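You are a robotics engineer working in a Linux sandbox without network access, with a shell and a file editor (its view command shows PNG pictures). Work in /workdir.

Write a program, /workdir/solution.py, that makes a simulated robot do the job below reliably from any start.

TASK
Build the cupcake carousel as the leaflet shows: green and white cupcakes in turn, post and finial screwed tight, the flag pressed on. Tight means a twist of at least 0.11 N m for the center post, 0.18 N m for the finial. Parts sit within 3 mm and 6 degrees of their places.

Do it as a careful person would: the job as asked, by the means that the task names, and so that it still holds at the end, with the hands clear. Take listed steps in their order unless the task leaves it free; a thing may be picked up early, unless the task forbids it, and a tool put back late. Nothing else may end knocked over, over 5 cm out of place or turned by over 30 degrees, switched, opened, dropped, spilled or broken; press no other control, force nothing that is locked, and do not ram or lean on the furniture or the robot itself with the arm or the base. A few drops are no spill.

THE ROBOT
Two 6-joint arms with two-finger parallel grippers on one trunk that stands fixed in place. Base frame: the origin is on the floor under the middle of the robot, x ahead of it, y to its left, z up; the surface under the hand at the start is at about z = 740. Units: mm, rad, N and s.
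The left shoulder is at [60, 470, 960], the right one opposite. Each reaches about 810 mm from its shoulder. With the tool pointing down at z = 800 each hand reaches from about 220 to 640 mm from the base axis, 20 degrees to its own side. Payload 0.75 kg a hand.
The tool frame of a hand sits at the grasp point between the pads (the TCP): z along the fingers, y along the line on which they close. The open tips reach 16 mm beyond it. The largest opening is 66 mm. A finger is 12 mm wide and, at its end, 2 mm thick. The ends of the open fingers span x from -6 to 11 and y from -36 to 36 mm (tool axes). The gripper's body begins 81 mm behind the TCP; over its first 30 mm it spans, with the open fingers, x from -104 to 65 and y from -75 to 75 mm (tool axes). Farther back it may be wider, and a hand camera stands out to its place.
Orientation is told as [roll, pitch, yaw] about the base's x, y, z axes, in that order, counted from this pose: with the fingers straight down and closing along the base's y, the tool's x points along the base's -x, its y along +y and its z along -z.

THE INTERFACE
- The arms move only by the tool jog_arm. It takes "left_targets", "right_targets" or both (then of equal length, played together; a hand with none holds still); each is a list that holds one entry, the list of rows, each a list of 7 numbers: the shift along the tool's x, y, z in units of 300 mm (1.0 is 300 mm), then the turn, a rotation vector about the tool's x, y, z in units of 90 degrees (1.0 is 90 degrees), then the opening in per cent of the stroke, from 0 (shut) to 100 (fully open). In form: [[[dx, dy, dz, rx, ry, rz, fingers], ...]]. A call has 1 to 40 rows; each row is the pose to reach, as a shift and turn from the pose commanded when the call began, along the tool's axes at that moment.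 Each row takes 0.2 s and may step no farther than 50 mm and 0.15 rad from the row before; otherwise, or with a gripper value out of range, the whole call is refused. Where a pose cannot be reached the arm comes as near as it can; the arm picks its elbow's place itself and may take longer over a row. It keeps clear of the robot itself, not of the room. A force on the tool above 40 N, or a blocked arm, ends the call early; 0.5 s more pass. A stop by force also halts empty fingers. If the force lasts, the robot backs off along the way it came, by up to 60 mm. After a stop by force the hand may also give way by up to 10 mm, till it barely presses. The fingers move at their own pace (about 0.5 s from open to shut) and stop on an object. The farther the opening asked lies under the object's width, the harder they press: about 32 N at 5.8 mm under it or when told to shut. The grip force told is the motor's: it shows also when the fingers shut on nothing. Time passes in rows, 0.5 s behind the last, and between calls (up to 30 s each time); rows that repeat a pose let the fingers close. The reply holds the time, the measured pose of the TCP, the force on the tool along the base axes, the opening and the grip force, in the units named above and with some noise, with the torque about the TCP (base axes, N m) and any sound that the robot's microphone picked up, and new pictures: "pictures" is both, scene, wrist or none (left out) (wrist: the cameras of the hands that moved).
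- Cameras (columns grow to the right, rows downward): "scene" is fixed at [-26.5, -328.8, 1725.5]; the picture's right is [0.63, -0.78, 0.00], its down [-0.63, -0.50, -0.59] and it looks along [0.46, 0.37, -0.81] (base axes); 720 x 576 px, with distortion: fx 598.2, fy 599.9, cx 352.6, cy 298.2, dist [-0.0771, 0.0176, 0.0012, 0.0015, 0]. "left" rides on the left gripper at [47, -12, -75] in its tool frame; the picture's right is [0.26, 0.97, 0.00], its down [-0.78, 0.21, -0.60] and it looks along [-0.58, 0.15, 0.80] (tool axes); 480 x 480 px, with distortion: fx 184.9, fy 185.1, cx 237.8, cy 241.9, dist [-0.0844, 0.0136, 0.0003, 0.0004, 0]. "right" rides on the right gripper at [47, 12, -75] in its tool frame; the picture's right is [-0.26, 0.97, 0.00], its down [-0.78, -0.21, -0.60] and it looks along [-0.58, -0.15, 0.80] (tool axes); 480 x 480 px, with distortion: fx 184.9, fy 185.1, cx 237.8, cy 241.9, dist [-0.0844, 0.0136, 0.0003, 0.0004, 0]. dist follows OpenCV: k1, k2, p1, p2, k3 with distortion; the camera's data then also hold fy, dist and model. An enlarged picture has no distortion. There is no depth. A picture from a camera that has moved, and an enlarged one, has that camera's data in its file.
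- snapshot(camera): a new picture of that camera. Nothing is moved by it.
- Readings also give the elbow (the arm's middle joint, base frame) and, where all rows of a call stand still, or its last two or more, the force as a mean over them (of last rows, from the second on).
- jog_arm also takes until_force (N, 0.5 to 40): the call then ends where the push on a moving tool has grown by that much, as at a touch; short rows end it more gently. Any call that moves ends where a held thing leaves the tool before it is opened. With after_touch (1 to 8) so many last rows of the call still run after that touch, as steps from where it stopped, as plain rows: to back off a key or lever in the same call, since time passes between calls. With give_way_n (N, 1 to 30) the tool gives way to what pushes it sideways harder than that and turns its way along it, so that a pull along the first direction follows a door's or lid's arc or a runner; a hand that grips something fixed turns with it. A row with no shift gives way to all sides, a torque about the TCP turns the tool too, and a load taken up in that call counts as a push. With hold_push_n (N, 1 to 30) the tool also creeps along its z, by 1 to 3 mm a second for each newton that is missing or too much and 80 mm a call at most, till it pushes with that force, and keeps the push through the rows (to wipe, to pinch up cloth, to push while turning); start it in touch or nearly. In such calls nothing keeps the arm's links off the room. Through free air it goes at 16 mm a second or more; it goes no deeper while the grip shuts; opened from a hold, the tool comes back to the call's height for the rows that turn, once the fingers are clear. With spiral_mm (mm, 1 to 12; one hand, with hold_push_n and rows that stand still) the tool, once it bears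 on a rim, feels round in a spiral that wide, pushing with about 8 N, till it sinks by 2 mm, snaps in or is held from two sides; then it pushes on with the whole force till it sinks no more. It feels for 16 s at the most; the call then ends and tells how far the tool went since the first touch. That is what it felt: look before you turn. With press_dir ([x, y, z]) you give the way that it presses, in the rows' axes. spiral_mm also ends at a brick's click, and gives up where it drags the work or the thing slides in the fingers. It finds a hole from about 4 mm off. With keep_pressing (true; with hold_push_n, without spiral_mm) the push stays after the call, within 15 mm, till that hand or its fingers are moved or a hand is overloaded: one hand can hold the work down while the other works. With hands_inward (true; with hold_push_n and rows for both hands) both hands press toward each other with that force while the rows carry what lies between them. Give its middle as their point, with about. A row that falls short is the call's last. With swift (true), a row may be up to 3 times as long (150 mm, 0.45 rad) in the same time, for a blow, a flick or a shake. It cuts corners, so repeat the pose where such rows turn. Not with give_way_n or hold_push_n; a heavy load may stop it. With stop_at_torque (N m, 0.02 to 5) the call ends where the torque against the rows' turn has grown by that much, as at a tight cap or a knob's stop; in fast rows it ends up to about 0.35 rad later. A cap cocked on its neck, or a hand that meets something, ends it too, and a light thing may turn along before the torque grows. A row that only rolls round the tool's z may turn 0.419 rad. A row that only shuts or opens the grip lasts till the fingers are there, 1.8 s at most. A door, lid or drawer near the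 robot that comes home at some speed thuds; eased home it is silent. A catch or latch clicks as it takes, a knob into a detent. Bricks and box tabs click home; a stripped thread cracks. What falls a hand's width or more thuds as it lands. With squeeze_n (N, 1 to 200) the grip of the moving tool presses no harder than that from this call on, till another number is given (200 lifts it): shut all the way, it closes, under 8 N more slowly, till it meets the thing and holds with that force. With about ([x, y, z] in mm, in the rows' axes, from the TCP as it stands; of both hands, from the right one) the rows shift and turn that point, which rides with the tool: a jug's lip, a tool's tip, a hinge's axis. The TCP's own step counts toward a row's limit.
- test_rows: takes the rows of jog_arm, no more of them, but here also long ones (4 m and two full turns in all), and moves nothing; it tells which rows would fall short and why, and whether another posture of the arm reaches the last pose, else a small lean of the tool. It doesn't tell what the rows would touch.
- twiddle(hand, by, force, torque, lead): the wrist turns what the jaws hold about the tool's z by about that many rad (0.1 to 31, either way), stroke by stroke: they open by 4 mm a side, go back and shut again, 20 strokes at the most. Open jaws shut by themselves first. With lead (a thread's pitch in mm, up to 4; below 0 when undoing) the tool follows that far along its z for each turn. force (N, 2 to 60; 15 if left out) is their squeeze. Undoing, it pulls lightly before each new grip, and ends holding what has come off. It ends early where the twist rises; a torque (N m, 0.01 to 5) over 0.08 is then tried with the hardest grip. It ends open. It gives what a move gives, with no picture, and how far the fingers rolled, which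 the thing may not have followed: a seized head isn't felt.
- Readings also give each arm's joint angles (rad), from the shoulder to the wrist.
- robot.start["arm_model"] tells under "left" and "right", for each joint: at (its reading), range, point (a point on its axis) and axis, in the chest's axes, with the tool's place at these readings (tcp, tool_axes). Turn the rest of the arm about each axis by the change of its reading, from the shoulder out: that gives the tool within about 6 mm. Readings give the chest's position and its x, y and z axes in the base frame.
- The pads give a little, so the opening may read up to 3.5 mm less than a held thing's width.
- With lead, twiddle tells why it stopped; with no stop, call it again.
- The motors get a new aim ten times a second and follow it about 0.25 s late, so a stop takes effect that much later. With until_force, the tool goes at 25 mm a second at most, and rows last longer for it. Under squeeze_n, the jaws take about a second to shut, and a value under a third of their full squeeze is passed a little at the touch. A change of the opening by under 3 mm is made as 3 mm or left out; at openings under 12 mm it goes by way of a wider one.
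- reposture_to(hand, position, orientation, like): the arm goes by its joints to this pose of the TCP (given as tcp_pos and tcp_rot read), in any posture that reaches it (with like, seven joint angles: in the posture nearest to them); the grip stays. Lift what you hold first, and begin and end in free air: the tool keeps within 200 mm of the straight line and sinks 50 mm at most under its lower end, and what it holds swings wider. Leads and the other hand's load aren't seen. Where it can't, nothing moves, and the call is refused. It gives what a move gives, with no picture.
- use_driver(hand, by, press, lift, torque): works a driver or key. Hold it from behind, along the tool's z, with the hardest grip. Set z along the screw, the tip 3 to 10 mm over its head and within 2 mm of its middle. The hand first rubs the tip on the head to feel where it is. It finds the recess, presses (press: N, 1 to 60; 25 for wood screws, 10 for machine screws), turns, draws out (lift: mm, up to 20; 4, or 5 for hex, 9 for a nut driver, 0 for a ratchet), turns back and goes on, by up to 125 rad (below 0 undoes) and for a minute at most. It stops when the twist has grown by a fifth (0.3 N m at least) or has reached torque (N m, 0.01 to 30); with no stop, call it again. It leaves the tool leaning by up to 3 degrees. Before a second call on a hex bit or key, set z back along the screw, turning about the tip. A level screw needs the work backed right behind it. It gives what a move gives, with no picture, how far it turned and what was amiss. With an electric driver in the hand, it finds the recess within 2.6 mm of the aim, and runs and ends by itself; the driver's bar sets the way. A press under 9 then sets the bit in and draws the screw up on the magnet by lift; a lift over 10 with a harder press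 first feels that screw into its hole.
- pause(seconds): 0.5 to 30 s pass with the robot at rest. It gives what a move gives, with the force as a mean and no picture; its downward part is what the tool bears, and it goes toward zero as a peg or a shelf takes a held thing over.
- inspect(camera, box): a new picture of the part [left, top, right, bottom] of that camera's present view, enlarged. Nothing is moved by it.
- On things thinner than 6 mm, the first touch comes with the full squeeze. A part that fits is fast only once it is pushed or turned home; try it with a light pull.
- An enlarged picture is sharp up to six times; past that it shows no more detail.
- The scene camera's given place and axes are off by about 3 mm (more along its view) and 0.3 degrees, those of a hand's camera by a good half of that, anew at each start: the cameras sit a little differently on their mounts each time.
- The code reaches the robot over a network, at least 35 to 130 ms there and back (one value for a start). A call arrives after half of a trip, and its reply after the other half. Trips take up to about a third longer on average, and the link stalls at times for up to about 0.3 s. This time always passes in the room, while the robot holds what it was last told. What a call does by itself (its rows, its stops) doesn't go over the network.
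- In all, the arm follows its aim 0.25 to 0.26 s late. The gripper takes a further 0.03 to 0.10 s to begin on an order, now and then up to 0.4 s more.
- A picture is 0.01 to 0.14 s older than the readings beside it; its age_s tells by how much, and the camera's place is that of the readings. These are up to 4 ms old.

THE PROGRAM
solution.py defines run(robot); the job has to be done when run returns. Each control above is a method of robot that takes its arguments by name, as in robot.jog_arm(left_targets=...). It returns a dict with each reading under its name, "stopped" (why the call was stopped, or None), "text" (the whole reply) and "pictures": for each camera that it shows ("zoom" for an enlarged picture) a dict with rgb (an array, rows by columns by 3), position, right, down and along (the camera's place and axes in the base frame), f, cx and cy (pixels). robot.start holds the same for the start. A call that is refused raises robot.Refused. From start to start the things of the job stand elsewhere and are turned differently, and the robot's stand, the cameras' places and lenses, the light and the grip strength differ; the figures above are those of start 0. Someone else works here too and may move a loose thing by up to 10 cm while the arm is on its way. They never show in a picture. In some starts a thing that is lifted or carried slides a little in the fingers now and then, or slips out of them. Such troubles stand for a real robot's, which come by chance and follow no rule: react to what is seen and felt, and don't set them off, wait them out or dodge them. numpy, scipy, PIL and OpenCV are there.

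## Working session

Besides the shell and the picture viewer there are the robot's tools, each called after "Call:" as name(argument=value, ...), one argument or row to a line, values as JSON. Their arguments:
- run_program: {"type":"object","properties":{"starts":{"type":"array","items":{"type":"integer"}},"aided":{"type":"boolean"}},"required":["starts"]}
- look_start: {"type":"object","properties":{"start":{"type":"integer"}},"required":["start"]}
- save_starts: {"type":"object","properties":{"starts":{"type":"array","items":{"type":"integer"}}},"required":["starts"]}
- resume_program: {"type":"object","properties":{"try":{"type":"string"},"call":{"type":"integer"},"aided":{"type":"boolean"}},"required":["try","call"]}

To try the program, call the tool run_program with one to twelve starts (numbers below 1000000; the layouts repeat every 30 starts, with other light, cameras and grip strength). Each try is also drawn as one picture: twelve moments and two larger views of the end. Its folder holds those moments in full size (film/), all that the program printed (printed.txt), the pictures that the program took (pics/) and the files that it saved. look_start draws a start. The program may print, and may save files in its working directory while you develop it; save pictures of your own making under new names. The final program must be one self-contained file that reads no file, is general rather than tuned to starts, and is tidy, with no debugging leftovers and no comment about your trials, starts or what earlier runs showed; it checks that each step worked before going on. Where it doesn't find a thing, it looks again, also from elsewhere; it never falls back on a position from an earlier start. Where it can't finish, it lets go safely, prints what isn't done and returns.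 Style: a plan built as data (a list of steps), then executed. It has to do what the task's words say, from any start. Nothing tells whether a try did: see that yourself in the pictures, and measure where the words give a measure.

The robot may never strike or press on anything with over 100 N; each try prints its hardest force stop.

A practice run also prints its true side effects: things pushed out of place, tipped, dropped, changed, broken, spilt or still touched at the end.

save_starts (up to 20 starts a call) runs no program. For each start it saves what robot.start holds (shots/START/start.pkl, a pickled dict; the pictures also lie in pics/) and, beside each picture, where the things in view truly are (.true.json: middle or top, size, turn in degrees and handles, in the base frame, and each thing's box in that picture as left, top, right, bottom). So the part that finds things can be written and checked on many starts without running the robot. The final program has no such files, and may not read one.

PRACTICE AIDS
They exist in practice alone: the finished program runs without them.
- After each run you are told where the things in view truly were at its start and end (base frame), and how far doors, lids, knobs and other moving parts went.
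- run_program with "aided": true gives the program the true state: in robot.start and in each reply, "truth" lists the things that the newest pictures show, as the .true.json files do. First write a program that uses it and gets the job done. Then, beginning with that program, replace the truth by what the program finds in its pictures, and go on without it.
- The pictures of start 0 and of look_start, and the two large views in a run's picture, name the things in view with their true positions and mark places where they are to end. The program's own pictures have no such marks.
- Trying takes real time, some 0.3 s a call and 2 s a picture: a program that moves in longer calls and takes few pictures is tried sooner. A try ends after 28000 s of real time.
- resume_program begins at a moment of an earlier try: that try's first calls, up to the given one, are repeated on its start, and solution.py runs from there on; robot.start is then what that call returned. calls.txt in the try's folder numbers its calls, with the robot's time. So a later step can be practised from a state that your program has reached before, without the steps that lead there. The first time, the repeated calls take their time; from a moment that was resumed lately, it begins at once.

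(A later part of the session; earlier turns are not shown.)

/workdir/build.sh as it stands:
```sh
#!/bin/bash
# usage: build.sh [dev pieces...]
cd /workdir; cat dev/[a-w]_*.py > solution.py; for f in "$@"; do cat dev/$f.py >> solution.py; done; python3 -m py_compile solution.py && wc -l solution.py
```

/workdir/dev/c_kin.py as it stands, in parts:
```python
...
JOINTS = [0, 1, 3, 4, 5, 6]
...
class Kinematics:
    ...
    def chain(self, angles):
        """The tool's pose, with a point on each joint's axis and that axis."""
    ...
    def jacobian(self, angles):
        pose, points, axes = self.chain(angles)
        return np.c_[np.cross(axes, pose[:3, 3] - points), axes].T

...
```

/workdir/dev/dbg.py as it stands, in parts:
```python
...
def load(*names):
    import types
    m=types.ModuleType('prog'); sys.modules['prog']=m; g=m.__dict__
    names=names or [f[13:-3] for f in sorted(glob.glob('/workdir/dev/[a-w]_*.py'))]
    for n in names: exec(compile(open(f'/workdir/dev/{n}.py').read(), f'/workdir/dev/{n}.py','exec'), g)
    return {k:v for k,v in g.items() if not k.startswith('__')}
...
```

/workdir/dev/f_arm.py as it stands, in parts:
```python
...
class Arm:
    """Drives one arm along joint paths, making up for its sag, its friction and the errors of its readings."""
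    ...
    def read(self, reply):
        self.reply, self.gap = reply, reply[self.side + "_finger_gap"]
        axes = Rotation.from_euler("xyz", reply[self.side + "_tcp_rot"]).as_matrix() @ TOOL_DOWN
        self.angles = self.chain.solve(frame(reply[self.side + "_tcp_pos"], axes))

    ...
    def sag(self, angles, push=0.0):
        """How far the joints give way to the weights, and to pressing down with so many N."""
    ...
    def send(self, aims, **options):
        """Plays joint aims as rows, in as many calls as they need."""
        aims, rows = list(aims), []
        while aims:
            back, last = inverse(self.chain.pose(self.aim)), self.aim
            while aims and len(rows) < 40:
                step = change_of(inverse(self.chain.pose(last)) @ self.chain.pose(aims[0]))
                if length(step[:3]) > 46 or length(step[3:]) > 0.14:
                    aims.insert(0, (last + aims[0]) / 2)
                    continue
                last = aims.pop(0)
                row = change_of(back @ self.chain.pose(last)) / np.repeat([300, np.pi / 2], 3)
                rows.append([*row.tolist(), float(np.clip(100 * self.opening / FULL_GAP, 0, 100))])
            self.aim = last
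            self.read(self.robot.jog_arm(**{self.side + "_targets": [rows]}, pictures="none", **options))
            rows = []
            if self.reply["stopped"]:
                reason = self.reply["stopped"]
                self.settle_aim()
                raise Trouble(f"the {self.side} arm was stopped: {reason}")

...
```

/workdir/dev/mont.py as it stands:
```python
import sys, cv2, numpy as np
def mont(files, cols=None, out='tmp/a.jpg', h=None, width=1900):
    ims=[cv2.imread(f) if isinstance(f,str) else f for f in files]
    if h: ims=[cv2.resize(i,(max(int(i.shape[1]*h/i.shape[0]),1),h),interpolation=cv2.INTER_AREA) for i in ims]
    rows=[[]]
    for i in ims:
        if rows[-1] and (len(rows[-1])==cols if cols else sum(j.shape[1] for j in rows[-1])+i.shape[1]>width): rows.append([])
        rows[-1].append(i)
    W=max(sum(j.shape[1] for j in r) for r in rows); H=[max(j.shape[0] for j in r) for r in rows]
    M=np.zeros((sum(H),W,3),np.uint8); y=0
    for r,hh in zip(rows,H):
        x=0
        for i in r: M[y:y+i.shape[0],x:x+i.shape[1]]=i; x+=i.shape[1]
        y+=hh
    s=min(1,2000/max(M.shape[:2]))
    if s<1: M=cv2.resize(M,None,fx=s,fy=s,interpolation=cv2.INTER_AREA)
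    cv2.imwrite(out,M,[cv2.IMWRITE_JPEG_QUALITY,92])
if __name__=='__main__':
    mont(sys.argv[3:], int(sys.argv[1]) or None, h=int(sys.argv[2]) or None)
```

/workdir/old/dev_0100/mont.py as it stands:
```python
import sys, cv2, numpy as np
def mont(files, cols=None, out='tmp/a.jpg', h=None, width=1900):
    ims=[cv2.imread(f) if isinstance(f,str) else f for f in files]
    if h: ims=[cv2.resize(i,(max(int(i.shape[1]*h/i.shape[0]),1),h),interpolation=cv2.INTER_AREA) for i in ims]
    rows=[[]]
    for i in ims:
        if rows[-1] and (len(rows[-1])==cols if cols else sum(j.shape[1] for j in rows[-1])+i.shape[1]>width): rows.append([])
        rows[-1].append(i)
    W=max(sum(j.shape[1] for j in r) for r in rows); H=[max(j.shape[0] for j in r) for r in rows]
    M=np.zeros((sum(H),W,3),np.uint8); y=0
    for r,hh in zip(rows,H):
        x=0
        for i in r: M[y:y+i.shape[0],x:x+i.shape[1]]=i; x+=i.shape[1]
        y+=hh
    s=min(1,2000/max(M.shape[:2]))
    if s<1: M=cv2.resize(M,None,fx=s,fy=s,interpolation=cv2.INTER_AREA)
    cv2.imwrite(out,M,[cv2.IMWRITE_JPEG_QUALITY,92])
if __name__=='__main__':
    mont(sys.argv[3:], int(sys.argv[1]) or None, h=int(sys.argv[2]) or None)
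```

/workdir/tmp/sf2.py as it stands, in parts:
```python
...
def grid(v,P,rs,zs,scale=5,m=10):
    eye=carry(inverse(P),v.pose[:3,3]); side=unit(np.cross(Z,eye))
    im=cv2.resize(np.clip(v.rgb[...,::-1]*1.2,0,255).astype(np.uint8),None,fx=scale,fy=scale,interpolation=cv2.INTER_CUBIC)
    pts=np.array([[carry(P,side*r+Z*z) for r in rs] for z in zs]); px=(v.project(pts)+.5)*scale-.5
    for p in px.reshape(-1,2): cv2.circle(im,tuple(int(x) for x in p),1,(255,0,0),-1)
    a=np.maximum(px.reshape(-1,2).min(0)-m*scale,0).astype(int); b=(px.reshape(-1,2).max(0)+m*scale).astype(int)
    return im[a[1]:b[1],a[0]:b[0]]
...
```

Call:
run_program(
  starts=[0,1,2,3,5,11,13,14,18,19],
  aided=true,
)

```text
start 0: the program ran to its end; ended at 124 s after 91 calls; force stops 0; side effects: none; picture: runs/009_start0/film.png
truly, at the start (base frame, mm): mirror drum middle [402.0, -385.0, 800.0], turned -19.0 degrees; mini cupcake middle [293.0, 491.0, 766.0], turned -105.0 degrees; mini cupcake middle [458.0, 324.0, 766.0], turned -32.0 degrees; mini cupcake middle [473.0, 415.0, 766.0], turned -27.0 degrees; mini cupcake middle [321.0, 328.0, 766.0], turned -22.0 degrees; mini cupcake middle [397.0, 608.0, 766.0], turned 66.0 degrees; mini cupcake middle [640.0, 635.0, 766.0], turned 119.0 degrees; twisted pole middle [572.0, 512.0, 810.0], turned -84.0 degrees; twisted pole middle [577.0, 472.0, 810.0], turned -84.0 degrees; twisted pole middle [581.0, 432.0, 810.0], turned -84.0 degrees; twisted pole middle [585.0, 392.0, 810.0], turned -84.0 degrees; twisted pole middle [590.0, 353.0, 810.0], turned -84.0 degrees; twisted pole middle [594.0, 313.0, 810.0], turned -84.0 degrees; striped canopy middle [571.0, -174.0, 774.0], turned 178.0 degrees; center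 post middle [284.0, -45.0, 842.0], turned -75.0 degrees; finial middle [291.0, 9.0, 754.0], turned 171.0 degrees
truly, at the end (base frame, mm): mirror drum middle [402.0, -385.0, 800.0], turned -19.0 degrees; mini cupcake middle [293.0, 491.0, 766.0], turned -105.0 degrees; mini cupcake middle [458.0, 324.0, 766.0], turned -32.0 degrees; mini cupcake middle [473.0, 415.0, 766.0], turned -27.0 degrees; mini cupcake middle [321.0, 328.0, 766.0], turned -22.0 degrees; mini cupcake middle [397.0, 608.0, 766.0], turned 66.0 degrees; mini cupcake middle [640.0, 635.0, 766.0], turned 119.0 degrees; twisted pole middle [572.0, 512.0, 810.0], turned -84.0 degrees; twisted pole middle [577.0, 472.0, 810.0], turned -84.0 degrees; twisted pole middle [581.0, 432.0, 810.0], turned -84.0 degrees; twisted pole middle [585.0, 392.0, 810.0], turned -84.0 degrees; twisted pole middle [590.0, 353.0, 810.0], turned -84.0 degrees; twisted pole middle [594.0, 313.0, 810.0], turned -84.0 degrees; striped canopy middle [571.0, -174.0, 774.0], turned 178.0 degrees; center post middle [284.0, -45.0, 842.0], turned -75.0 degrees; finial middle [291.0, 9.0, 754.0], turned 171.0 degrees

start 1: the program ran to its end; ended at 115 s after 91 calls; force stops 0; side effects: none; picture: runs/009_start1/film.png
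truly, at the start (base frame, mm): mirror drum middle [393.0, -438.0, 800.0], turned -4.0 degrees; mini cupcake middle [688.0, 207.0, 766.0], turned -174.0 degrees; mini cupcake middle [476.0, 348.0, 766.0], turned -16.0 degrees; mini cupcake middle [368.0, 277.0, 766.0], turned 134.0 degrees; mini cupcake middle [388.0, 172.0, 766.0], turned -165.0 degrees; mini cupcake middle [340.0, 387.0, 766.0], turned -75.0 degrees; mini cupcake middle [482.0, 229.0, 766.0], turned -93.0 degrees; twisted pole middle [590.0, 370.0, 810.0], turned -85.0 degrees; twisted pole middle [593.0, 330.0, 810.0], turned -85.0 degrees; twisted pole middle [597.0, 290.0, 810.0], turned -85.0 degrees; twisted pole middle [600.0, 250.0, 810.0], turned -85.0 degrees; twisted pole middle [604.0, 211.0, 810.0], turned -85.0 degrees; twisted pole middle [607.0, 171.0, 810.0], turned -85.0 degrees; striped canopy middle [589.0, -303.0, 774.0], turned 8.0 degrees; center post middle [376.0, -183.0, 842.0], turned -100.0 degrees; finial middle [308.0, -74.0, 754.0], turned -178.0 degrees
truly, at the end (base frame, mm): mirror drum middle [393.0, -438.0, 800.0], turned -4.0 degrees; mini cupcake middle [688.0, 207.0, 766.0], turned -174.0 degrees; mini cupcake middle [476.0, 348.0, 766.0], turned -16.0 degrees; mini cupcake middle [368.0, 277.0, 766.0], turned 134.0 degrees; mini cupcake middle [388.0, 172.0, 766.0], turned -165.0 degrees; mini cupcake middle [340.0, 387.0, 766.0], turned -75.0 degrees; mini cupcake middle [482.0, 229.0, 766.0], turned -93.0 degrees; twisted pole middle [590.0, 370.0, 810.0], turned -85.0 degrees; twisted pole middle [593.0, 330.0, 810.0], turned -85.0 degrees; twisted pole middle [597.0, 290.0, 810.0], turned -85.0 degrees; twisted pole middle [600.0, 250.0, 810.0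], turned -85.0 degrees; twisted pole middle [604.0, 211.0, 810.0], turned -85.0 degrees; twisted pole middle [607.0, 171.0, 810.0], turned -85.0 degrees; striped canopy middle [589.0, -303.0, 774.0], turned 8.0 degrees; center post middle [376.0, -183.0, 842.0], turned -100.0 degrees; finial middle [308.0, -74.0, 754.0], turned -178.0 degrees

start 2: the program ran to its end; ended at 119 s after 91 calls; force stops 0; side effects: none; picture: runs/009_start2/film.png
truly, at the start (base frame, mm): mirror drum middle [345.0, -413.0, 800.0], turned 51.0 degrees; mini cupcake middle [468.0, 551.0, 766.0], turned -138.0 degrees; mini cupcake middle [611.0, 12.0, 766.0], turned -147.0 degrees; mini cupcake middle [436.0, 310.0, 766.0], turned 81.0 degrees; mini cupcake middle [351.0, 302.0, 766.0], turned 3.0 degrees; mini cupcake middle [561.0, 525.0, 766.0], turned -32.0 degrees; mini cupcake middle [646.0, 270.0, 766.0], turned 70.0 degrees; twisted pole middle [554.0, 410.0, 810.0], turned -87.0 degrees; twisted pole middle [556.0, 370.0, 810.0], turned -87.0 degrees; twisted pole middle [558.0, 330.0, 810.0], turned -87.0 degrees; twisted pole middle [560.0, 290.0, 810.0], turned -87.0 degrees; twisted pole middle [562.0, 250.0, 810.0], turned -87.0 degrees; twisted pole middle [564.0, 210.0, 810.0], turned -87.0 degrees; striped canopy middle [581.0, -260.0, 774.0], turned -79.0 degrees; center post middle [330.0, -188.0, 842.0], turned -100.0 degrees; finial middle [272.0, -13.0, 754.0], turned 165.0 degrees
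truly, at the end (base frame, mm): mirror drum middle [345.0, -413.0, 800.0], turned 51.0 degrees; mini cupcake middle [468.0, 551.0, 766.0], turned -138.0 degrees; mini cupcake middle [611.0, 12.0, 766.0], turned -147.0 degrees; mini cupcake middle [436.0, 310.0, 766.0], turned 81.0 degrees; mini cupcake middle [351.0, 302.0, 766.0], turned 3.0 degrees; mini cupcake middle [561.0, 525.0, 766.0], turned -32.0 degrees; mini cupcake middle [646.0, 270.0, 766.0], turned 70.0 degrees; twisted pole middle [554.0, 410.0, 810.0], turned -87.0 degrees; twisted pole middle [556.0, 370.0, 810.0], turned -87.0 degrees; twisted pole middle [558.0, 330.0, 810.0], turned -87.0 degrees; twisted pole middle [560.0, 290.0, 810.0], turned -87.0 degrees; twisted pole middle [562.0, 250.0, 810.0], turned -87.0 degrees; twisted pole middle [564.0, 210.0, 810.0], turned -87.0 degrees; striped canopy middle [581.0, -260.0, 774.0], turned -79.0 degrees; center post middle [330.0, -188.0, 842.0], turned -100.0 degrees; finial middle [272.0, -13.0, 754.0], turned 165.0 degrees

start 3: the program ran to its end; ended at 117 s after 91 calls; force stops 0; side effects: none; picture: runs/009_start3/film.png
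truly, at the start (base frame, mm): mirror drum middle [304.0, -380.0, 800.0], turned 41.0 degrees; mini cupcake middle [275.0, 152.0, 766.0], turned 105.0 degrees; mini cupcake middle [426.0, 456.0, 766.0], turned -60.0 degrees; mini cupcake middle [636.0, 263.0, 766.0], turned -44.0 degrees; mini cupcake middle [316.0, 342.0, 766.0], turned -92.0 degrees; mini cupcake middle [632.0, 374.0, 766.0], turned -161.0 degrees; mini cupcake middle [291.0, 418.0, 766.0], turned -137.0 degrees; twisted pole middle [543.0, 512.0, 810.0], turned -100.0 degrees; twisted pole middle [536.0, 473.0, 810.0], turned -100.0 degrees; twisted pole middle [529.0, 433.0, 810.0], turned -100.0 degrees; twisted pole middle [523.0, 394.0, 810.0], turned -100.0 degrees; twisted pole middle [516.0, 354.0, 810.0], turned -100.0 degrees; twisted pole middle [509.0, 315.0, 810.0], turned -100.0 degrees; striped canopy middle [551.0, -207.0, 774.0], turned 128.0 degrees; center post middle [333.0, -90.0, 842.0], turned -93.0 degrees; finial middle [277.0, -250.0, 753.0], turned 178.0 degrees
truly, at the end (base frame, mm): mirror drum middle [304.0, -380.0, 800.0], turned 41.0 degrees; mini cupcake middle [275.0, 152.0, 766.0], turned 105.0 degrees; mini cupcake middle [426.0, 456.0, 766.0], turned -60.0 degrees; mini cupcake middle [636.0, 263.0, 766.0], turned -44.0 degrees; mini cupcake middle [316.0, 342.0, 766.0], turned -92.0 degrees; mini cupcake middle [632.0, 374.0, 766.0], turned -161.0 degrees; mini cupcake middle [291.0, 418.0, 766.0], turned -137.0 degrees; twisted pole middle [543.0, 512.0, 810.0], turned -100.0 degrees; twisted pole middle [536.0, 473.0, 810.0], turned -100.0 degrees; twisted pole middle [529.0, 433.0, 810.0], turned -100.0 degrees; twisted pole middle [523.0, 394.0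, 810.0], turned -100.0 degrees; twisted pole middle [516.0, 354.0, 810.0], turned -100.0 degrees; twisted pole middle [509.0, 315.0, 810.0], turned -100.0 degrees; striped canopy middle [551.0, -207.0, 774.0], turned 128.0 degrees; center post middle [333.0, -90.0, 842.0], turned -93.0 degrees; finial middle [277.0, -250.0, 753.0], turned 178.0 degrees

start 5: the program ran to its end; ended at 116 s after 91 calls; force stops 0; side effects: none; picture: runs/009_start5/film.png
truly, at the start (base frame, mm): mirror drum middle [387.0, -341.0, 800.0], turned 24.0 degrees; mini cupcake middle [626.0, 554.0, 766.0], turned 69.0 degrees; mini cupcake middle [464.0, 352.0, 766.0], turned 131.0 degrees; mini cupcake middle [333.0, 241.0, 766.0], turned 67.0 degrees; mini cupcake middle [467.0, 436.0, 766.0], turned -117.0 degrees; mini cupcake middle [689.0, 292.0, 766.0], turned 174.0 degrees; mini cupcake middle [478.0, 501.0, 766.0], turned -177.0 degrees; twisted pole middle [610.0, 475.0, 810.0], turned -90.0 degrees; twisted pole middle [610.0, 435.0, 810.0], turned -90.0 degrees; twisted pole middle [610.0, 395.0, 810.0], turned -90.0 degrees; twisted pole middle [610.0, 355.0, 810.0], turned -90.0 degrees; twisted pole middle [610.0, 315.0, 810.0], turned -90.0 degrees; twisted pole middle [610.0, 275.0, 810.0], turned -90.0 degrees; striped canopy middle [587.0, -316.0, 774.0], turned -115.0 degrees; center post middle [370.0, -99.0, 842.0], turned -92.0 degrees; finial middle [293.0, -50.0, 754.0], turned -174.0 degrees
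truly, at the end (base frame, mm): mirror drum middle [387.0, -341.0, 800.0], turned 24.0 degrees; mini cupcake middle [626.0, 554.0, 766.0], turned 69.0 degrees; mini cupcake middle [464.0, 352.0, 766.0], turned 131.0 degrees; mini cupcake middle [333.0, 241.0, 766.0], turned 67.0 degrees; mini cupcake middle [467.0, 436.0, 766.0], turned -117.0 degrees; mini cupcake middle [689.0, 292.0, 766.0], turned 174.0 degrees; mini cupcake middle [478.0, 501.0, 766.0], turned -177.0 degrees; twisted pole middle [610.0, 475.0, 810.0], turned -90.0 degrees; twisted pole middle [610.0, 435.0, 810.0], turned -90.0 degrees; twisted pole middle [610.0, 395.0, 810.0], turned -90.0 degrees; twisted pole middle [610.0, 355.0, 810.0], turned -90.0 degrees; twisted pole middle [610.0, 315.0, 810.0], turned -90.0 degrees; twisted pole middle [610.0, 275.0, 810.0], turned -90.0 degrees; striped canopy middle [587.0, -316.0, 774.0], turned -115.0 degrees; center post middle [370.0, -99.0, 842.0], turned -92.0 degrees; finial middle [293.0, -50.0, 754.0], turned -174.0 degrees

start 11: the program ran to its end; ended at 112 s after 91 calls; force stops 0; side effects: none; picture: runs/009_start11/film.png
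truly, at the start (base frame, mm): mirror drum middle [337.0, -303.0, 800.0], turned -25.0 degrees; mini cupcake middle [286.0, 324.0, 766.0], turned -18.0 degrees; mini cupcake middle [278.0, 121.0, 766.0], turned -52.0 degrees; mini cupcake middle [620.0, 73.0, 766.0], turned -71.0 degrees; mini cupcake middle [484.0, 273.0, 766.0], turned -24.0 degrees; mini cupcake middle [662.0, 410.0, 766.0], turned -80.0 degrees; mini cupcake middle [360.0, 470.0, 766.0], turned 117.0 degrees; twisted pole middle [573.0, 478.0, 810.0], turned -90.0 degrees; twisted pole middle [572.0, 438.0, 810.0], turned -90.0 degrees; twisted pole middle [572.0, 398.0, 810.0], turned -90.0 degrees; twisted pole middle [572.0, 358.0, 810.0], turned -90.0 degrees; twisted pole middle [572.0, 318.0, 810.0], turned -90.0 degrees; twisted pole middle [571.0, 278.0, 810.0], turned -90.0 degrees; striped canopy middle [581.0, -171.0, 774.0], turned -9.0 degrees; center post middle [348.0, -85.0, 842.0], turned -103.0 degrees; finial middle [408.0, -201.0, 754.0], turned 120.0 degrees
truly, at the end (base frame, mm): mirror drum middle [337.0, -303.0, 800.0], turned -25.0 degrees; mini cupcake middle [286.0, 324.0, 766.0], turned -18.0 degrees; mini cupcake middle [278.0, 121.0, 766.0], turned -52.0 degrees; mini cupcake middle [620.0, 73.0, 766.0], turned -71.0 degrees; mini cupcake middle [484.0, 273.0, 766.0], turned -24.0 degrees; mini cupcake middle [662.0, 410.0, 766.0], turned -80.0 degrees; mini cupcake middle [360.0, 470.0, 766.0], turned 117.0 degrees; twisted pole middle [573.0, 478.0, 810.0], turned -90.0 degrees; twisted pole middle [572.0, 438.0, 810.0], turned -90.0 degrees; twisted pole middle [572.0, 398.0, 810.0], turned -90.0 degrees; twisted pole middle [572.0, 358.0, 810.0],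 turned -90.0 degrees; twisted pole middle [572.0, 318.0, 810.0], turned -90.0 degrees; twisted pole middle [571.0, 278.0, 810.0], turned -90.0 degrees; striped canopy middle [581.0, -171.0, 774.0], turned -9.0 degrees; center post middle [348.0, -85.0, 842.0], turned -103.0 degrees; finial middle [408.0, -201.0, 754.0], turned 120.0 degrees

start 13: the program ran to its end; ended at 122 s after 91 calls; force stops 0; side effects: none; picture: runs/009_start13/film.png
truly, at the start (base frame, mm): mirror drum middle [285.0, -443.0, 800.0], turned -154.0 degrees; mini cupcake middle [410.0, 372.0, 766.0], turned 135.0 degrees; mini cupcake middle [286.0, 41.0, 766.0], turned 19.0 degrees; mini cupcake middle [623.0, 198.0, 766.0], turned -82.0 degrees; mini cupcake middle [289.0, 151.0, 766.0], turned -104.0 degrees; mini cupcake middle [395.0, 489.0, 766.0], turned -31.0 degrees; mini cupcake middle [637.0, 348.0, 766.0], turned 57.0 degrees; twisted pole middle [535.0, 415.0, 810.0], turned -89.0 degrees; twisted pole middle [535.0, 375.0, 810.0], turned -89.0 degrees; twisted pole middle [536.0, 335.0, 810.0], turned -89.0 degrees; twisted pole middle [537.0, 295.0, 810.0], turned -89.0 degrees; twisted pole middle [538.0, 255.0, 810.0], turned -89.0 degrees; twisted pole middle [539.0, 215.0, 810.0], turned -89.0 degrees; striped canopy middle [541.0, -272.0, 774.0], turned -85.0 degrees; center post middle [285.0, -189.0, 842.0], turned -75.0 degrees; finial middle [275.0, -233.0, 764.0], turned -31.0 degrees
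truly, at the end (base frame, mm): mirror drum middle [285.0, -443.0, 800.0], turned -154.0 degrees; mini cupcake middle [410.0, 372.0, 766.0], turned 135.0 degrees; mini cupcake middle [286.0, 41.0, 766.0], turned 19.0 degrees; mini cupcake middle [623.0, 198.0, 766.0], turned -82.0 degrees; mini cupcake middle [289.0, 151.0, 766.0], turned -104.0 degrees; mini cupcake middle [395.0, 489.0, 766.0], turned -31.0 degrees; mini cupcake middle [637.0, 348.0, 766.0], turned 57.0 degrees; twisted pole middle [535.0, 415.0, 810.0], turned -89.0 degrees; twisted pole middle [535.0, 375.0, 810.0], turned -89.0 degrees; twisted pole middle [536.0, 335.0, 810.0], turned -89.0 degrees; twisted pole middle [537.0, 295.0, 810.0], turned -89.0 degrees; twisted pole middle [538.0, 255.0, 810.0], turned -89.0 degrees; twisted pole middle [539.0, 215.0, 810.0], turned -89.0 degrees; striped canopy middle [541.0, -272.0, 774.0], turned -85.0 degrees; center post middle [285.0, -189.0, 842.0], turned -75.0 degrees; finial middle [275.0, -233.0, 764.0], turned -31.0 degrees

start 14: the program ran to its end; ended at 113 s after 91 calls; force stops 0; side effects: none; picture: runs/009_start14/film.png
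truly, at the start (base frame, mm): mirror drum middle [325.0, -439.0, 800.0], turned 3.0 degrees; mini cupcake middle [400.0, 229.0, 766.0], turned -24.0 degrees; mini cupcake middle [652.0, 71.0, 766.0], turned -78.0 degrees; mini cupcake middle [424.0, 414.0, 766.0], turned 95.0 degrees; mini cupcake middle [322.0, 296.0, 766.0], turned -137.0 degrees; mini cupcake middle [691.0, 304.0, 766.0], turned 90.0 degrees; mini cupcake middle [484.0, 374.0, 766.0], turned -84.0 degrees; twisted pole middle [560.0, 412.0, 810.0], turned -76.0 degrees; twisted pole middle [570.0, 373.0, 810.0], turned -76.0 degrees; twisted pole middle [579.0, 334.0, 810.0], turned -76.0 degrees; twisted pole middle [589.0, 295.0, 810.0], turned -76.0 degrees; twisted pole middle [598.0, 256.0, 810.0], turned -76.0 degrees; twisted pole middle [608.0, 217.0, 810.0], turned -76.0 degrees; striped canopy middle [601.0, -258.0, 774.0], turned -90.0 degrees; center post middle [377.0, -144.0, 842.0], turned -79.0 degrees; finial middle [330.0, -36.0, 754.0], turned -175.0 degrees
truly, at the end (base frame, mm): mirror drum middle [325.0, -439.0, 800.0], turned 3.0 degrees; mini cupcake middle [400.0, 229.0, 766.0], turned -24.0 degrees; mini cupcake middle [652.0, 71.0, 766.0], turned -78.0 degrees; mini cupcake middle [424.0, 414.0, 766.0], turned 95.0 degrees; mini cupcake middle [322.0, 296.0, 766.0], turned -137.0 degrees; mini cupcake middle [691.0, 304.0, 766.0], turned 90.0 degrees; mini cupcake middle [484.0, 374.0, 766.0], turned -84.0 degrees; twisted pole middle [560.0, 412.0, 810.0], turned -76.0 degrees; twisted pole middle [570.0, 373.0, 810.0], turned -76.0 degrees; twisted pole middle [579.0, 334.0, 810.0], turned -76.0 degrees; twisted pole middle [589.0, 295.0, 810.0], turned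 -76.0 degrees; twisted pole middle [598.0, 256.0, 810.0], turned -76.0 degrees; twisted pole middle [608.0, 217.0, 810.0], turned -76.0 degrees; striped canopy middle [601.0, -258.0, 774.0], turned -90.0 degrees; center post middle [377.0, -144.0, 842.0], turned -79.0 degrees; finial middle [330.0, -36.0, 754.0], turned -175.0 degrees

start 18: the program ran to its end; ended at 114 s after 91 calls; force stops 0; side effects: none; picture: runs/009_start18/film.png
truly, at the start (base frame, mm): mirror drum middle [391.0, -514.0, 800.0], turned -170.0 degrees; mini cupcake middle [475.0, 446.0, 766.0], turned 155.0 degrees; mini cupcake middle [558.0, 464.0, 766.0], turned -39.0 degrees; mini cupcake middle [383.0, 1.0, 766.0], turned 176.0 degrees; mini cupcake middle [511.0, 175.0, 766.0], turned -122.0 degrees; mini cupcake middle [401.0, 182.0, 766.0], turned 91.0 degrees; mini cupcake middle [455.0, 307.0, 766.0], turned -161.0 degrees; twisted pole middle [719.0, 297.0, 810.0], turned -110.0 degrees; twisted pole middle [705.0, 259.0, 810.0], turned -110.0 degrees; twisted pole middle [691.0, 222.0, 810.0], turned -110.0 degrees; twisted pole middle [678.0, 184.0, 810.0], turned -110.0 degrees; twisted pole middle [664.0, 147.0, 810.0], turned -110.0 degrees; twisted pole middle [650.0, 109.0, 810.0], turned -110.0 degrees; striped canopy middle [599.0, -339.0, 774.0], turned 168.0 degrees; center post middle [410.0, -244.0, 842.0], turned -91.0 degrees; finial middle [454.0, -520.0, 754.0], turned -72.0 degrees
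truly, at the end (base frame, mm): mirror drum middle [391.0, -514.0, 800.0], turned -170.0 degrees; mini cupcake middle [475.0, 446.0, 766.0], turned 155.0 degrees; mini cupcake middle [558.0, 464.0, 766.0], turned -39.0 degrees; mini cupcake middle [383.0, 1.0, 766.0], turned 176.0 degrees; mini cupcake middle [511.0, 175.0, 766.0], turned -122.0 degrees; mini cupcake middle [401.0, 182.0, 766.0], turned 91.0 degrees; mini cupcake middle [455.0, 307.0, 766.0], turned -161.0 degrees; twisted pole middle [719.0, 297.0, 810.0], turned -110.0 degrees; twisted pole middle [705.0, 259.0, 810.0], turned -110.0 degrees; twisted pole middle [691.0, 222.0, 810.0], turned -110.0 degrees; twisted pole middle [678.0, 184.0, 810.0], turned -110.0 degrees; twisted pole middle [664.0, 147.0, 810.0], turned -110.0 degrees; twisted pole middle [650.0, 109.0, 810.0], turned -110.0 degrees; striped canopy middle [599.0, -339.0, 774.0], turned 168.0 degrees; center post middle [410.0, -244.0, 842.0], turned -91.0 degrees; finial middle [454.0, -520.0, 754.0], turned -72.0 degrees

start 19: the program ran to its end; ended at 116 s after 91 calls; force stops 0; side effects: none; picture: runs/009_start19/film.png
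truly, at the start (base frame, mm): mirror drum middle [405.0, -455.0, 800.0], turned -169.0 degrees; mini cupcake middle [469.0, 300.0, 766.0], turned -56.0 degrees; mini cupcake middle [764.0, 354.0, 766.0], turned -5.0 degrees; mini cupcake middle [535.0, 355.0, 766.0], turned 86.0 degrees; mini cupcake middle [442.0, 482.0, 766.0], turned -119.0 degrees; mini cupcake middle [688.0, 189.0, 766.0], turned 147.0 degrees; mini cupcake middle [425.0, 158.0, 766.0], turned -89.0 degrees; twisted pole middle [601.0, 414.0, 810.0], turned -87.0 degrees; twisted pole middle [604.0, 374.0, 810.0], turned -87.0 degrees; twisted pole middle [606.0, 334.0, 810.0], turned -87.0 degrees; twisted pole middle [608.0, 294.0, 810.0], turned -87.0 degrees; twisted pole middle [610.0, 254.0, 810.0], turned -87.0 degrees; twisted pole middle [612.0, 214.0, 810.0], turned -87.0 degrees; striped canopy middle [607.0, -370.0, 774.0], turned 172.0 degrees; center post middle [355.0, -171.0, 842.0], turned -83.0 degrees; finial middle [407.0, -229.0, 754.0], turned -13.0 degrees
truly, at the end (base frame, mm): mirror drum middle [405.0, -455.0, 800.0], turned -169.0 degrees; mini cupcake middle [469.0, 300.0, 766.0], turned -56.0 degrees; mini cupcake middle [764.0, 354.0, 766.0], turned -5.0 degrees; mini cupcake middle [535.0, 355.0, 766.0], turned 86.0 degrees; mini cupcake middle [442.0, 482.0, 766.0], turned -119.0 degrees; mini cupcake middle [688.0, 189.0, 766.0], turned 147.0 degrees; mini cupcake middle [425.0, 158.0, 766.0], turned -89.0 degrees; twisted pole middle [601.0, 414.0, 810.0], turned -87.0 degrees; twisted pole middle [604.0, 374.0, 810.0], turned -87.0 degrees; twisted pole middle [606.0, 334.0, 810.0], turned -87.0 degrees; twisted pole middle [608.0, 294.0, 810.0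], turned -87.0 degrees; twisted pole middle [610.0, 254.0, 810.0], turned -87.0 degrees; twisted pole middle [612.0, 214.0, 810.0], turned -87.0 degrees; striped canopy middle [607.0, -370.0, 774.0], turned 172.0 degrees; center post middle [355.0, -171.0, 842.0], turned -83.0 degrees; finial middle [407.0, -229.0, 754.0], turned -13.0 degrees
```

```bash
cd /workdir; grep -h "base\|end\|Trace\|free" runs/009_*/note.txt | cut -c1-120; cut -c1-170 runs/009_start0/note.txt | sed -n 3,20p;  grep -h "home\|line" runs/009_start[25]/note.txt | cut -c1-150; ls runs/009_start0/pics | wc -l
```

```text
[5 8s r6 c1] base [(np.float64(0.6164672870426723), array([449.55, 163.24, 756.  ]))]
[91 124s r96 c2] end
[5 8s r6 c1] base [(np.float64(0.5404275517817562), array([489.93,   3.27, 756.  ]))]
[91 116s r98 c2] end
[5 7s r6 c1] base [(np.float64(0.6214625491266217), array([449.45, 105.85, 756.  ]))]
[91 112s r90 c2] end
[5 8s r7 c1] base [(np.float64(0.5618306190907708), array([452.71,  49.78, 756.  ]))]
[91 122s r92 c2] end
[5 8s r6 c1] base [(np.float64(0.5903962494444777), array([496.93,  62.19, 756.  ]))]
[91 113s r86 c2] end
[5 7s r6 c1] base [(np.float64(0.5667553947781125), array([550.35, -51.73, 756.  ]))]
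[91 114s r100 c2] end
[5 8s r6 c1] base [(np.float64(0.43913229318364994), array([496.  ,   2.43, 756.  ]))]
[91 116s r90 c2] end
[5 8s r7 c1] base [(np.float64(0.5762701687045703), array([441.87,  62.9 , 756.  ]))]
[91 119s r96 c2] end
[5 8s r7 c1] base [(np.float64(0.6015290807921285), array([445.37,  87.99, 756.  ]))]
[91 117s r98 c2] end
[5 7s r6 c1] base [(np.float64(0.5798208871571655), array([490.94, 105.28, 756.  ]))]
[91 116s r98 c2] end
[10 11s r12 c1] go [-15.18  -0.83   3.08   4.94  -6.06 -16.95] lag [ 19.09 -11.18   9.92  -1.5   -0.22  11.95] mm [ 1.61  1.33 -0.6 ]
[12 13s r14 c1] go [ 0.07  7.48  3.91 -0.82 -3.78 -4.69] lag [ -3.57   4.6  -10.45  -2.68   7.21  -0.3 ] mm [-0.16  0.14 -3.4 ]
[14 16s r17 c1] go [ 0.    1.49  1.47 -3.41  4.95  3.11] lag [  3.5   10.51 -12.1   -0.06   1.99  -8.11] mm [-0.71  1.29 -0.8 ]
[16 19s r19 c1] go [-0.04 -2.17  4.93  1.45 -6.7  -0.76] lag [  3.54  14.14 -14.48   2.04  10.23   5.76] mm [-0.24 -0.14 -0.7 ]
[18 22s r22 c1] go [-0.42  0.33 -3.03  2.06  1.11 -0.32] lag [-3.08 12.67 -9.97  1.42  5.91  5.32] mm [ 0.14 -0.3   0.7 ]
[20 24s r24 c1] go [ 0.77 -2.17 -4.05 -3.47  2.77 -2.97] lag [-4.27 -9.85 10.56  0.   -6.24 -2.03] mm [0.39 0.3  1.9 ]
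[22 27s r27 c1] go [-1.66 -4.27  0.49 -2.49  1.56 -0.59] lag [ 5.16 -7.78  7.32  6.01 -5.65  5.59] mm [-0.12  1.17  1.3 ]
[24 31s r30 c1] go [-0.36 -6.58 -2.66  1.35 -0.19 -2.64] lag [ 4.56 -5.48  9.18 -4.86 -4.68 -2.35] mm [-0.05 -0.5   2.  ]
[26 34s r33 c1] go [ 1.13 -5.68 11.04 -3.78 -1.15  0.18] lag [  2.37  17.59 -17.55   0.31   4.62   4.82] mm [ 0.66  2.1  -0.4 ]
[28 41s r36 c1] go [ 5.06 -3.06 -4.27  2.51 -5.26  3.2 ] lag [-8.56 -8.97 10.8   0.96  1.86 -8.22] mm [ 1.85 -0.05  1.7 ]
[34 48s r43 c1] home [1.53 3.46 1.33 3.27] [ 0.71  4.99  2.48  6.45  1.06 -0.7 ]
[38 51s r45 c1] home [1.61 3.09 0.89 0.85] [-0.27  0.83  0.72  7.49 -1.44 -6.05]
[42 54s r47 c1] home [1.17 1.91 1.52 3.22] [  1.93   4.     2.9  -11.65   0.06  -1.02]
[46 57s r49 c1] home [2.45 2.8  2.43 1.01] [ 0.17 -0.46 -0.99  0.06  7.04  3.37]
[47 59s r50 c1] line 30 [0.07 0.69 1.86] [-3.37 -2.37 -3.21  4.56  4.71 -7.36]
[48 61s r51 c1] line -15 [ 0.17  0.89 -0.44] [-3.36 -1.64  3.81  4.55 -3.15 -4.54]
[49 62s r52 c1] line -15 [ 0.37 -1.31 -0.44] [ 3.33  2.06  1.11 -2.11 -7.54  7.11]
[50 65s r53 c1] right [0.62 0.65 0.72 0.36 0.72 0.74 0.74 0.8  0.2  0.24]
[34 48s r45 c1] home [3.48 1.37 3.2  0.8 ] [ 2.1  -2.7   2.78 -4.79 -3.86 -0.66]
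[38 51s r47 c1] home [1.57 1.7  2.68 2.35] [ 1.99 -4.36  1.7   4.08 -3.98 -7.66]
[42 54s r49 c1] home [0.39 1.12 2.01 2.54] [ -1.29   0.89  -0.13 -14.69   2.26   6.85]
[46 58s r51 c1] home [1.07 2.5  1.44 1.39] [ 0.24  2.13 -3.68  4.77 -0.45 -1.86]
[47 59s r52 c1] line 30 [-0.35  0.04  0.86] [-0.46 -2.02  0.16  3.17 -0.04  0.58]
[48 61s r53 c1] line -15 [1.25 0.24 0.86] [  0.82   1.13  -3.35 -10.8    1.03   7.79]
[49 62s r54 c1] line -15 [-0.25 -0.56 -1.54] [ 0.09  1.83  2.97  3.71 -4.74 -0.17]
[75 100s r84 c2] home [2.32 0.71 2.27 1.91] [-1.02  4.37 -2.45  4.39  2.22  0.19]
[79 103s r87 c2] home [1.05 0.66 2.64 0.5 ] [-0.75 -2.86  4.97  4.88 -5.85 -3.19]
[83 106s r88 c2] home [0.43 1.56 0.98 1.8 ] [-0.29 -1.27 -3.74 -0.08  4.42  0.16]
[87 109s r90 c2] home [1.41 1.35 1.17 1.81] [ 1.38  2.78  0.29 -1.97  0.76  2.67]
[88 112s r92 c2] line 30 [-2.25  0.34  0.76] [ 1.85 -3.65  2.47  6.77  0.79 -7.63]
[89 113s r92 c2] line -15 [-0.05  1.04  4.36] [ 1.79 -3.24 -5.17 -3.22 -1.9  -1.36]
[90 114s r93 c2] line -15 [ 0.55 -0.06 -2.94] [-0.76  4.7   0.55 -0.39  0.31 -2.84]
[34 48s r45 c1] home [1.01 0.86 1.34 1.61] [ 1.8   2.21 -2.12  1.47 -3.9   1.93]
[38 51s r47 c1] home [1.63 1.21 0.61 1.22] [-1.93 -1.35  2.47  2.37  1.86 -4.08]
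[42 54s r50 c1] home [1.92 0.37 0.46 1.88] [ 1.88  0.26  1.5   5.43  1.28 -8.01]
[46 58s r52 c1] home [1.12 0.57 1.08 2.18] [ 0.66  1.17 -2.93  8.91 -2.9  -4.4 ]
[47 59s r54 c1] line 30 [-0.42  0.85  0.46] [-0.37 -1.51 -1.09 -2.22  5.6   2.22]
[48 61s r55 c1] line -15 [0.68 0.45 1.36] [ 0.22 -3.19  2.12 -5.76 -6.56  5.46]
[49 62s r56 c1] line -15 [ 1.08 -1.55 -0.54] [ -0.1    4.73  -2.18   5.54  -5.83 -10.57]
[75 97s r86 c2] home [0.84 1.32 0.73 2.36] [-1.9   2.29 -1.12  0.66  6.98 -1.83]
[79 100s r89 c2] home [1.03 0.78 1.25 1.99] [ 0.18  0.61  3.3  -1.8   1.22  2.95]
[83 103s r91 c2] home [2.99 1.38 2.55 0.6 ] [-0.28 -0.95  3.27  2.4  -2.58  1.34]
[87 106s r93 c2] home [1.02 2.99 3.43 2.81] [-1.3  -1.14 10.26 -1.21 -7.67  0.56]
[88 108s r94 c2] line 30 [-1.12 -0.05 -3.04] [ 2.37  4.12 -1.17 -2.79  8.14  3.43]
[89 110s r95 c2] line -15 [-1.22  1.95 -0.74] [ 1.41  3.19 -2.99  6.87 -1.53 -1.81]
[90 111s r95 c2] line -15 [-0.52  0.05  0.66] [-0.31 -4.67  7.38  3.28 -7.33 -3.62]
56
```

```bash
cd /workdir; cat >> dev/dbg.py <<'E'
def readlog(d, pics=False):
    L=[]; f=open(d+'/log.pkl','rb')
    while True:
        try: e=pickle.load(f)
        except EOFError: break
        if pics:
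            for c,p in (e['rep'].get('pictures') or {}).items(): p['file']=f"{d}/pics/{e['n']:03d}_{c}.png"
        L.append(e)
    return L
def rgb(p): return dict(p,rgb=cv2.imread(p['file'])[...,::-1].copy())
class Still:
    def __init__(s,L): s.start=dict(L[0]['rep'],pictures={c:rgb(p) for c,p in L[0]['rep']['pictures'].items()})
E
cat > tmp/j.py <<'E'
import sys; sys.path.insert(0,'dev')
from dbg import *
globals().update(load())
np.set_printoptions(precision=1)
L=readlog('runs/009_start2',True); r=Still(L); a=Arm(r,'left')
print(L[31]['rep']['text'][:900])
q0=None
for e in L[30:50]:
    a.read(e['rep']); aim=e['aims'][0][0]; q=a.angles; qq=np.array(e['rep']['left_joint angles'])[JOINTS]
    if q0 is None: q0=q
    print(e['n'],'%.2f'%e['rep']['time_s'],'aim',1000*(aim+a.sag(q)-q0),'q',1000*(q-q0),'raw',1000*(qq-q0))
E
python3 tmp/j.py
```

```text
time_s: 45.0
left_tcp_pos: [384.4, 125.3, 1043.8]
left_tcp_rot: [0.019, -0.686, -0.789]
left_wrist_force: [0.7, 0.5, -3.3]
left_ft_torque: [-0.08, -0.09, -0.04]
left_finger_gap: 66.0
left_finger_force: 0.0
left_joint angles: [0.836, -0.019, 0.0, 1.801, -0.079, 0.677, 0.098]
left_elbow: [95.9, 429.9, 1261.0]
right_tcp_pos: [248.6, -469.1, 1020.8]
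right_tcp_rot: [0.005, -0.009, 0.002]
right_wrist_force: [0.4, 0.5, 0.0]
right_ft_torque: [-0.01, 0.0, -0.04]
right_finger_gap: 66.0
right_finger_force: 0.1
right_joint angles: [0.0, -0.571, 0.0, 2.222, 0.005, 1.484, -0.003]
right_elbow: [-51.9, -470.0, 1245.1]
left joints allow a turn about the tool's z of: [3.142, -2.967]
chest position: [-0.0, 0.0, 960.1]
chest axes: [[1.0, 0.0, 0.0], [0.0, 1.0, 0.0], [0.0, 0.0, 1.0]]
30 44.30 aim [-1.1  6.  -4.8 -3.7  1.   3.7] q [0. 0. 0. 0. 0. 0.] raw [ 1.3  1.1  0.1 -2.3  1.2  1.6]
31 45.00 aim [  8.6 -10.6 -12.4 -32.7  24.7  28. ] q [  1.7   0.7  -3.9 -31.6  16.9  24.4] raw [  1.3   1.1  -3.9 -32.3  17.2  24.6]
32 46.00 aim [ 12.  -16.8 -14.4 -25.4  28.2  23.1] q [  7.3  -3.6  -9.5 -26.   26.6  27. ] raw [  6.3  -2.9 -10.9 -26.3  29.2  25.6]
33 46.80 aim [  4.3 -18.   -1.9 -32.4  17.8  18. ] q [  8.5  -7.6  -7.8 -27.9  17.8  17.9] raw [  8.3  -5.9  -8.9 -26.3  21.2  17.6]
34 47.80 aim [  0.8  -8.3   0.6 -33.5  24.7  28. ] q [  7.2  -7.5  -3.1 -33.7  17.4  22.3] raw [  6.3  -7.9  -3.9 -32.3  19.2  19.6]
35 48.80 aim [ -2.9 -18.2   4.5 -19.   29.8   6.1] q [  1.7  -7.7  -2.1 -19.8  24.8  12.6] raw [  1.3  -7.9  -1.9 -18.3  24.2  10.6]
36 49.60 aim [  3.1 -22.3   4.5 -25.9  22.7   4.7] q [  2.2  -9.6  -0.9 -28.9  23.9  13. ] raw [  1.3  -9.9  -1.9 -26.3  26.2   8.6]
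37 50.40 aim [  7.  -23.1   0.6 -18.9  19.3   2.8] q [  8.4 -14.7  -0.5 -30.9  16.7  11.7] raw [  8.3 -14.9  -1.9 -30.3  17.2  10.6]
38 51.10 aim [ -0.   -7.7  -4.6 -15.5  26.3   2.2] q [  5.4 -14.7  -0.3 -18.4  18.8   3.5] raw [  5.3 -14.9  -1.9 -16.3  21.2  -0.4]
39 51.90 aim [ -1.7  -0.1   7.5 -10.   26.3  12.5] q [  4.3 -12.3   2.5 -14.6  22.6  12.9] raw [  5.3 -10.9   1.1 -14.3  24.2  12.6]
40 52.70 aim [-2.2  0.2  9.6 -8.9 15.8  2.5] q [ 2.6 -9.1  2.3 -9.  17.3  8.9] raw [  3.3  -9.9   1.1 -11.3  19.2  10.6]
41 53.60 aim [  1.9 -10.4  10.5 -17.1  22.8   1.1] q [ 3.2 -8.7  3.9 -6.7 19.2 -1.8] raw [ 3.3 -9.9  3.1 -5.3 21.2 -3.4]
42 54.40 aim [  4.1 -22.2   7.9 -20.4  23.   12.5] q [  2.5 -11.2   3.  -28.2  21.6  14.4] raw [  3.3 -10.9   3.1 -28.3  21.2  13.6]
43 55.10 aim [ 13.  -13.7 -12.8 -14.4  42.5   2.7] q [  9.8 -12.7   3.2 -19.7  27.5  10.2] raw [ 10.3 -10.9   1.1 -19.3  29.2  10.6]
44 55.90 aim [ 12.   -0.1 -19.3 -20.3  46.    0.3] q [ 10.1 -11.9  -7.5 -15.9  36.2   3.2] raw [ 10.3 -10.9  -6.9 -18.3  36.2   3.6]
45 56.70 aim [ 10.1   3.3 -15.1 -25.7  45.9  12.7] q [ 10.4  -6.3 -10.5 -34.4  42.7  19.1] raw [ 10.3  -5.9 -10.9 -33.3  43.2  17.6]
46 57.50 aim [  7.   -5.3  -0.5 -14.4  35.5   1.3] q [  9.8  -6.7 -10.  -16.6  38.5   5.9] raw [ 10.3  -5.9 -10.9 -18.3  40.2   5.6]
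47 59.30 aim [  6.2 -35.4 -97.  -11.  141.   -6.7] q [  9.1 -25.4 -90.3 -11.3 137.5  -1.1] raw [  8.3 -24.9 -88.9 -11.3 138.2  -1.4]
48 60.70 aim [  7.8  -7.  -40.7 -21.1  84.7   6.9] q [ 10.4 -16.2 -50.5 -28.5  89.2  10.6] raw [ 10.3 -16.9 -50.9 -26.3  90.2   8.6]
49 62.10 aim [  6.    3.2   3.5 -14.4  34.4   2.7] q [  9.6  -7.   -3.4 -17.7  34.2   7.6] raw [ 10.3  -5.9  -3.9 -18.3  35.2   6.6]
```

```bash
cd /workdir; cat > tmp/j2.py <<'E'
import sys; sys.path.insert(0,'dev')
from dbg import *
globals().update(load())
np.set_printoptions(precision=2)
D=[]
for d in sorted(glob.glob('runs/009_*')):
    L=readlog(d,True); r=Still(L)
    for k,side in enumerate(('left','right')):
        a=Arm(r,side); prev=None
        for e in L[1:]:
            if e['name']=='jog_arm' and side+'_targets' in e['kw']:
                a.read(e['rep']); raw=np.array(e['rep'][side+'_joint angles'])[JOINTS]; aim=e['aims'][k][0]+a.sag(a.angles)
                cur=(aim,a.angles,raw,len(e['kw'][side+'_targets'][0]))
                if prev and cur[3]==1: D.append((prev[0],prev[1],prev[2],aim,a.angles,raw,a.chain.jacobian(raw),k))
                prev=cur
A0,Q0,R0,A,Q,R=[1000*np.array([x[i] for x in D]) for i in range(6)]; J=np.array([x[6] for x in D]); K=np.array([x[7] for x in D])
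print(len(D),'tcp-derived minus raw: mean',(Q-R).mean(0),'sd',(Q-R).std(0))
print('as pose noise',np.einsum('nij,nj->ni',J,Q-R).std(0)/[1000,1000,1000,1,1,1])
for nm,q0,q in (('tcp',Q0,Q),('raw',R0,R),('avg',(Q0+R0)/2,(Q+R)/2)):
    res=[];Fs=[]
    for j in range(6):
        best=min(((q[:,j]-np.clip(q0[:,j],A[:,j]+b-F,A[:,j]+b+F)).std(),F,b) for F in np.arange(0,16,.5) for b in np.arange(-6,6,.5))
        _,F,b=best; Fs.append((F,b)); res.append(q[:,j]-np.clip(q0[:,j],A[:,j]+b-F,A[:,j]+b+F))
    res=np.array(res).T; print(nm,np.array(Fs).T,'sd',res.std(0),'cart',np.einsum('nij,nj->ni',J,res).std(0)/[1000,1000,1000,1,1,1])
print(np.corrcoef(res[K==0].T))
import matplotlib; matplotlib.use('Agg'); import matplotlib.pyplot as plt
f,ax=plt.subplots(2,3,figsize=(15,8))
for j in range(6): x=ax.flat[j]; x.plot((A-R0)[:,j],(R-R0)[:,j],'.'); x.grid(); x.set_xlim(-30,30); x.set_ylim(-20,20)
plt.tight_layout(); plt.savefig('tmp/p.png',dpi=80)
E
python3 tmp/j2.py
```

```text
320 tcp-derived minus raw: mean [-0.02 -0.22  0.54 -0.08 -0.98  0.77] sd [0.76 0.79 1.19 1.51 1.14 1.73]
as pose noise [0.29 0.28 0.44 1.26 1.01 1.17]
tcp [[ 5.5 12.   8.5  2.5  2.5  5.5]
 [-0.5 -0.5  1.5  0.  -3.5 -1.5]] sd [1.38 2.02 3.77 4.6  3.95 4.85] cart [0.61 0.58 1.19 2.96 3.06 3.03]
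raw [[ 5.5 12.   8.5  3.   2.5  6. ]
 [ 0.   0.   2.   1.5 -4.  -5.5]] sd [1.35 1.98 3.61 4.38 3.89 4.67] cart [0.64 0.66 1.25 3.12 3.06 4.08]
avg [[ 6.  12.   8.5  3.   2.5  5.5]
 [-0.5 -0.5  1.5  1.5 -3.5 -1.5]] sd [1.31 1.95 3.63 4.43 3.87 4.69] cart [0.61 0.6  1.19 3.24 3.03 2.95]
[[ 1.    0.05  0.12 -0.4  -0.18  0.42]
 [ 0.05  1.   -0.38 -0.06  0.23  0.07]
 [ 0.12 -0.38  1.   -0.13 -0.63  0.03]
 [-0.4  -0.06 -0.13  1.    0.07 -0.81]
 [-0.18  0.23 -0.63  0.07  1.   -0.01]
 [ 0.42  0.07  0.03 -0.81 -0.01  1.  ]]Traceback (most recent call last):
  File "/workdir/tmp/j2.py", line 26, in <module>
    import matplotlib; matplotlib.use('Agg'); import matplotlib.pyplot as plt
    ^^^^^^^^^^^^^^^^^
ModuleNotFoundError: No module named 'matplotlib'
```

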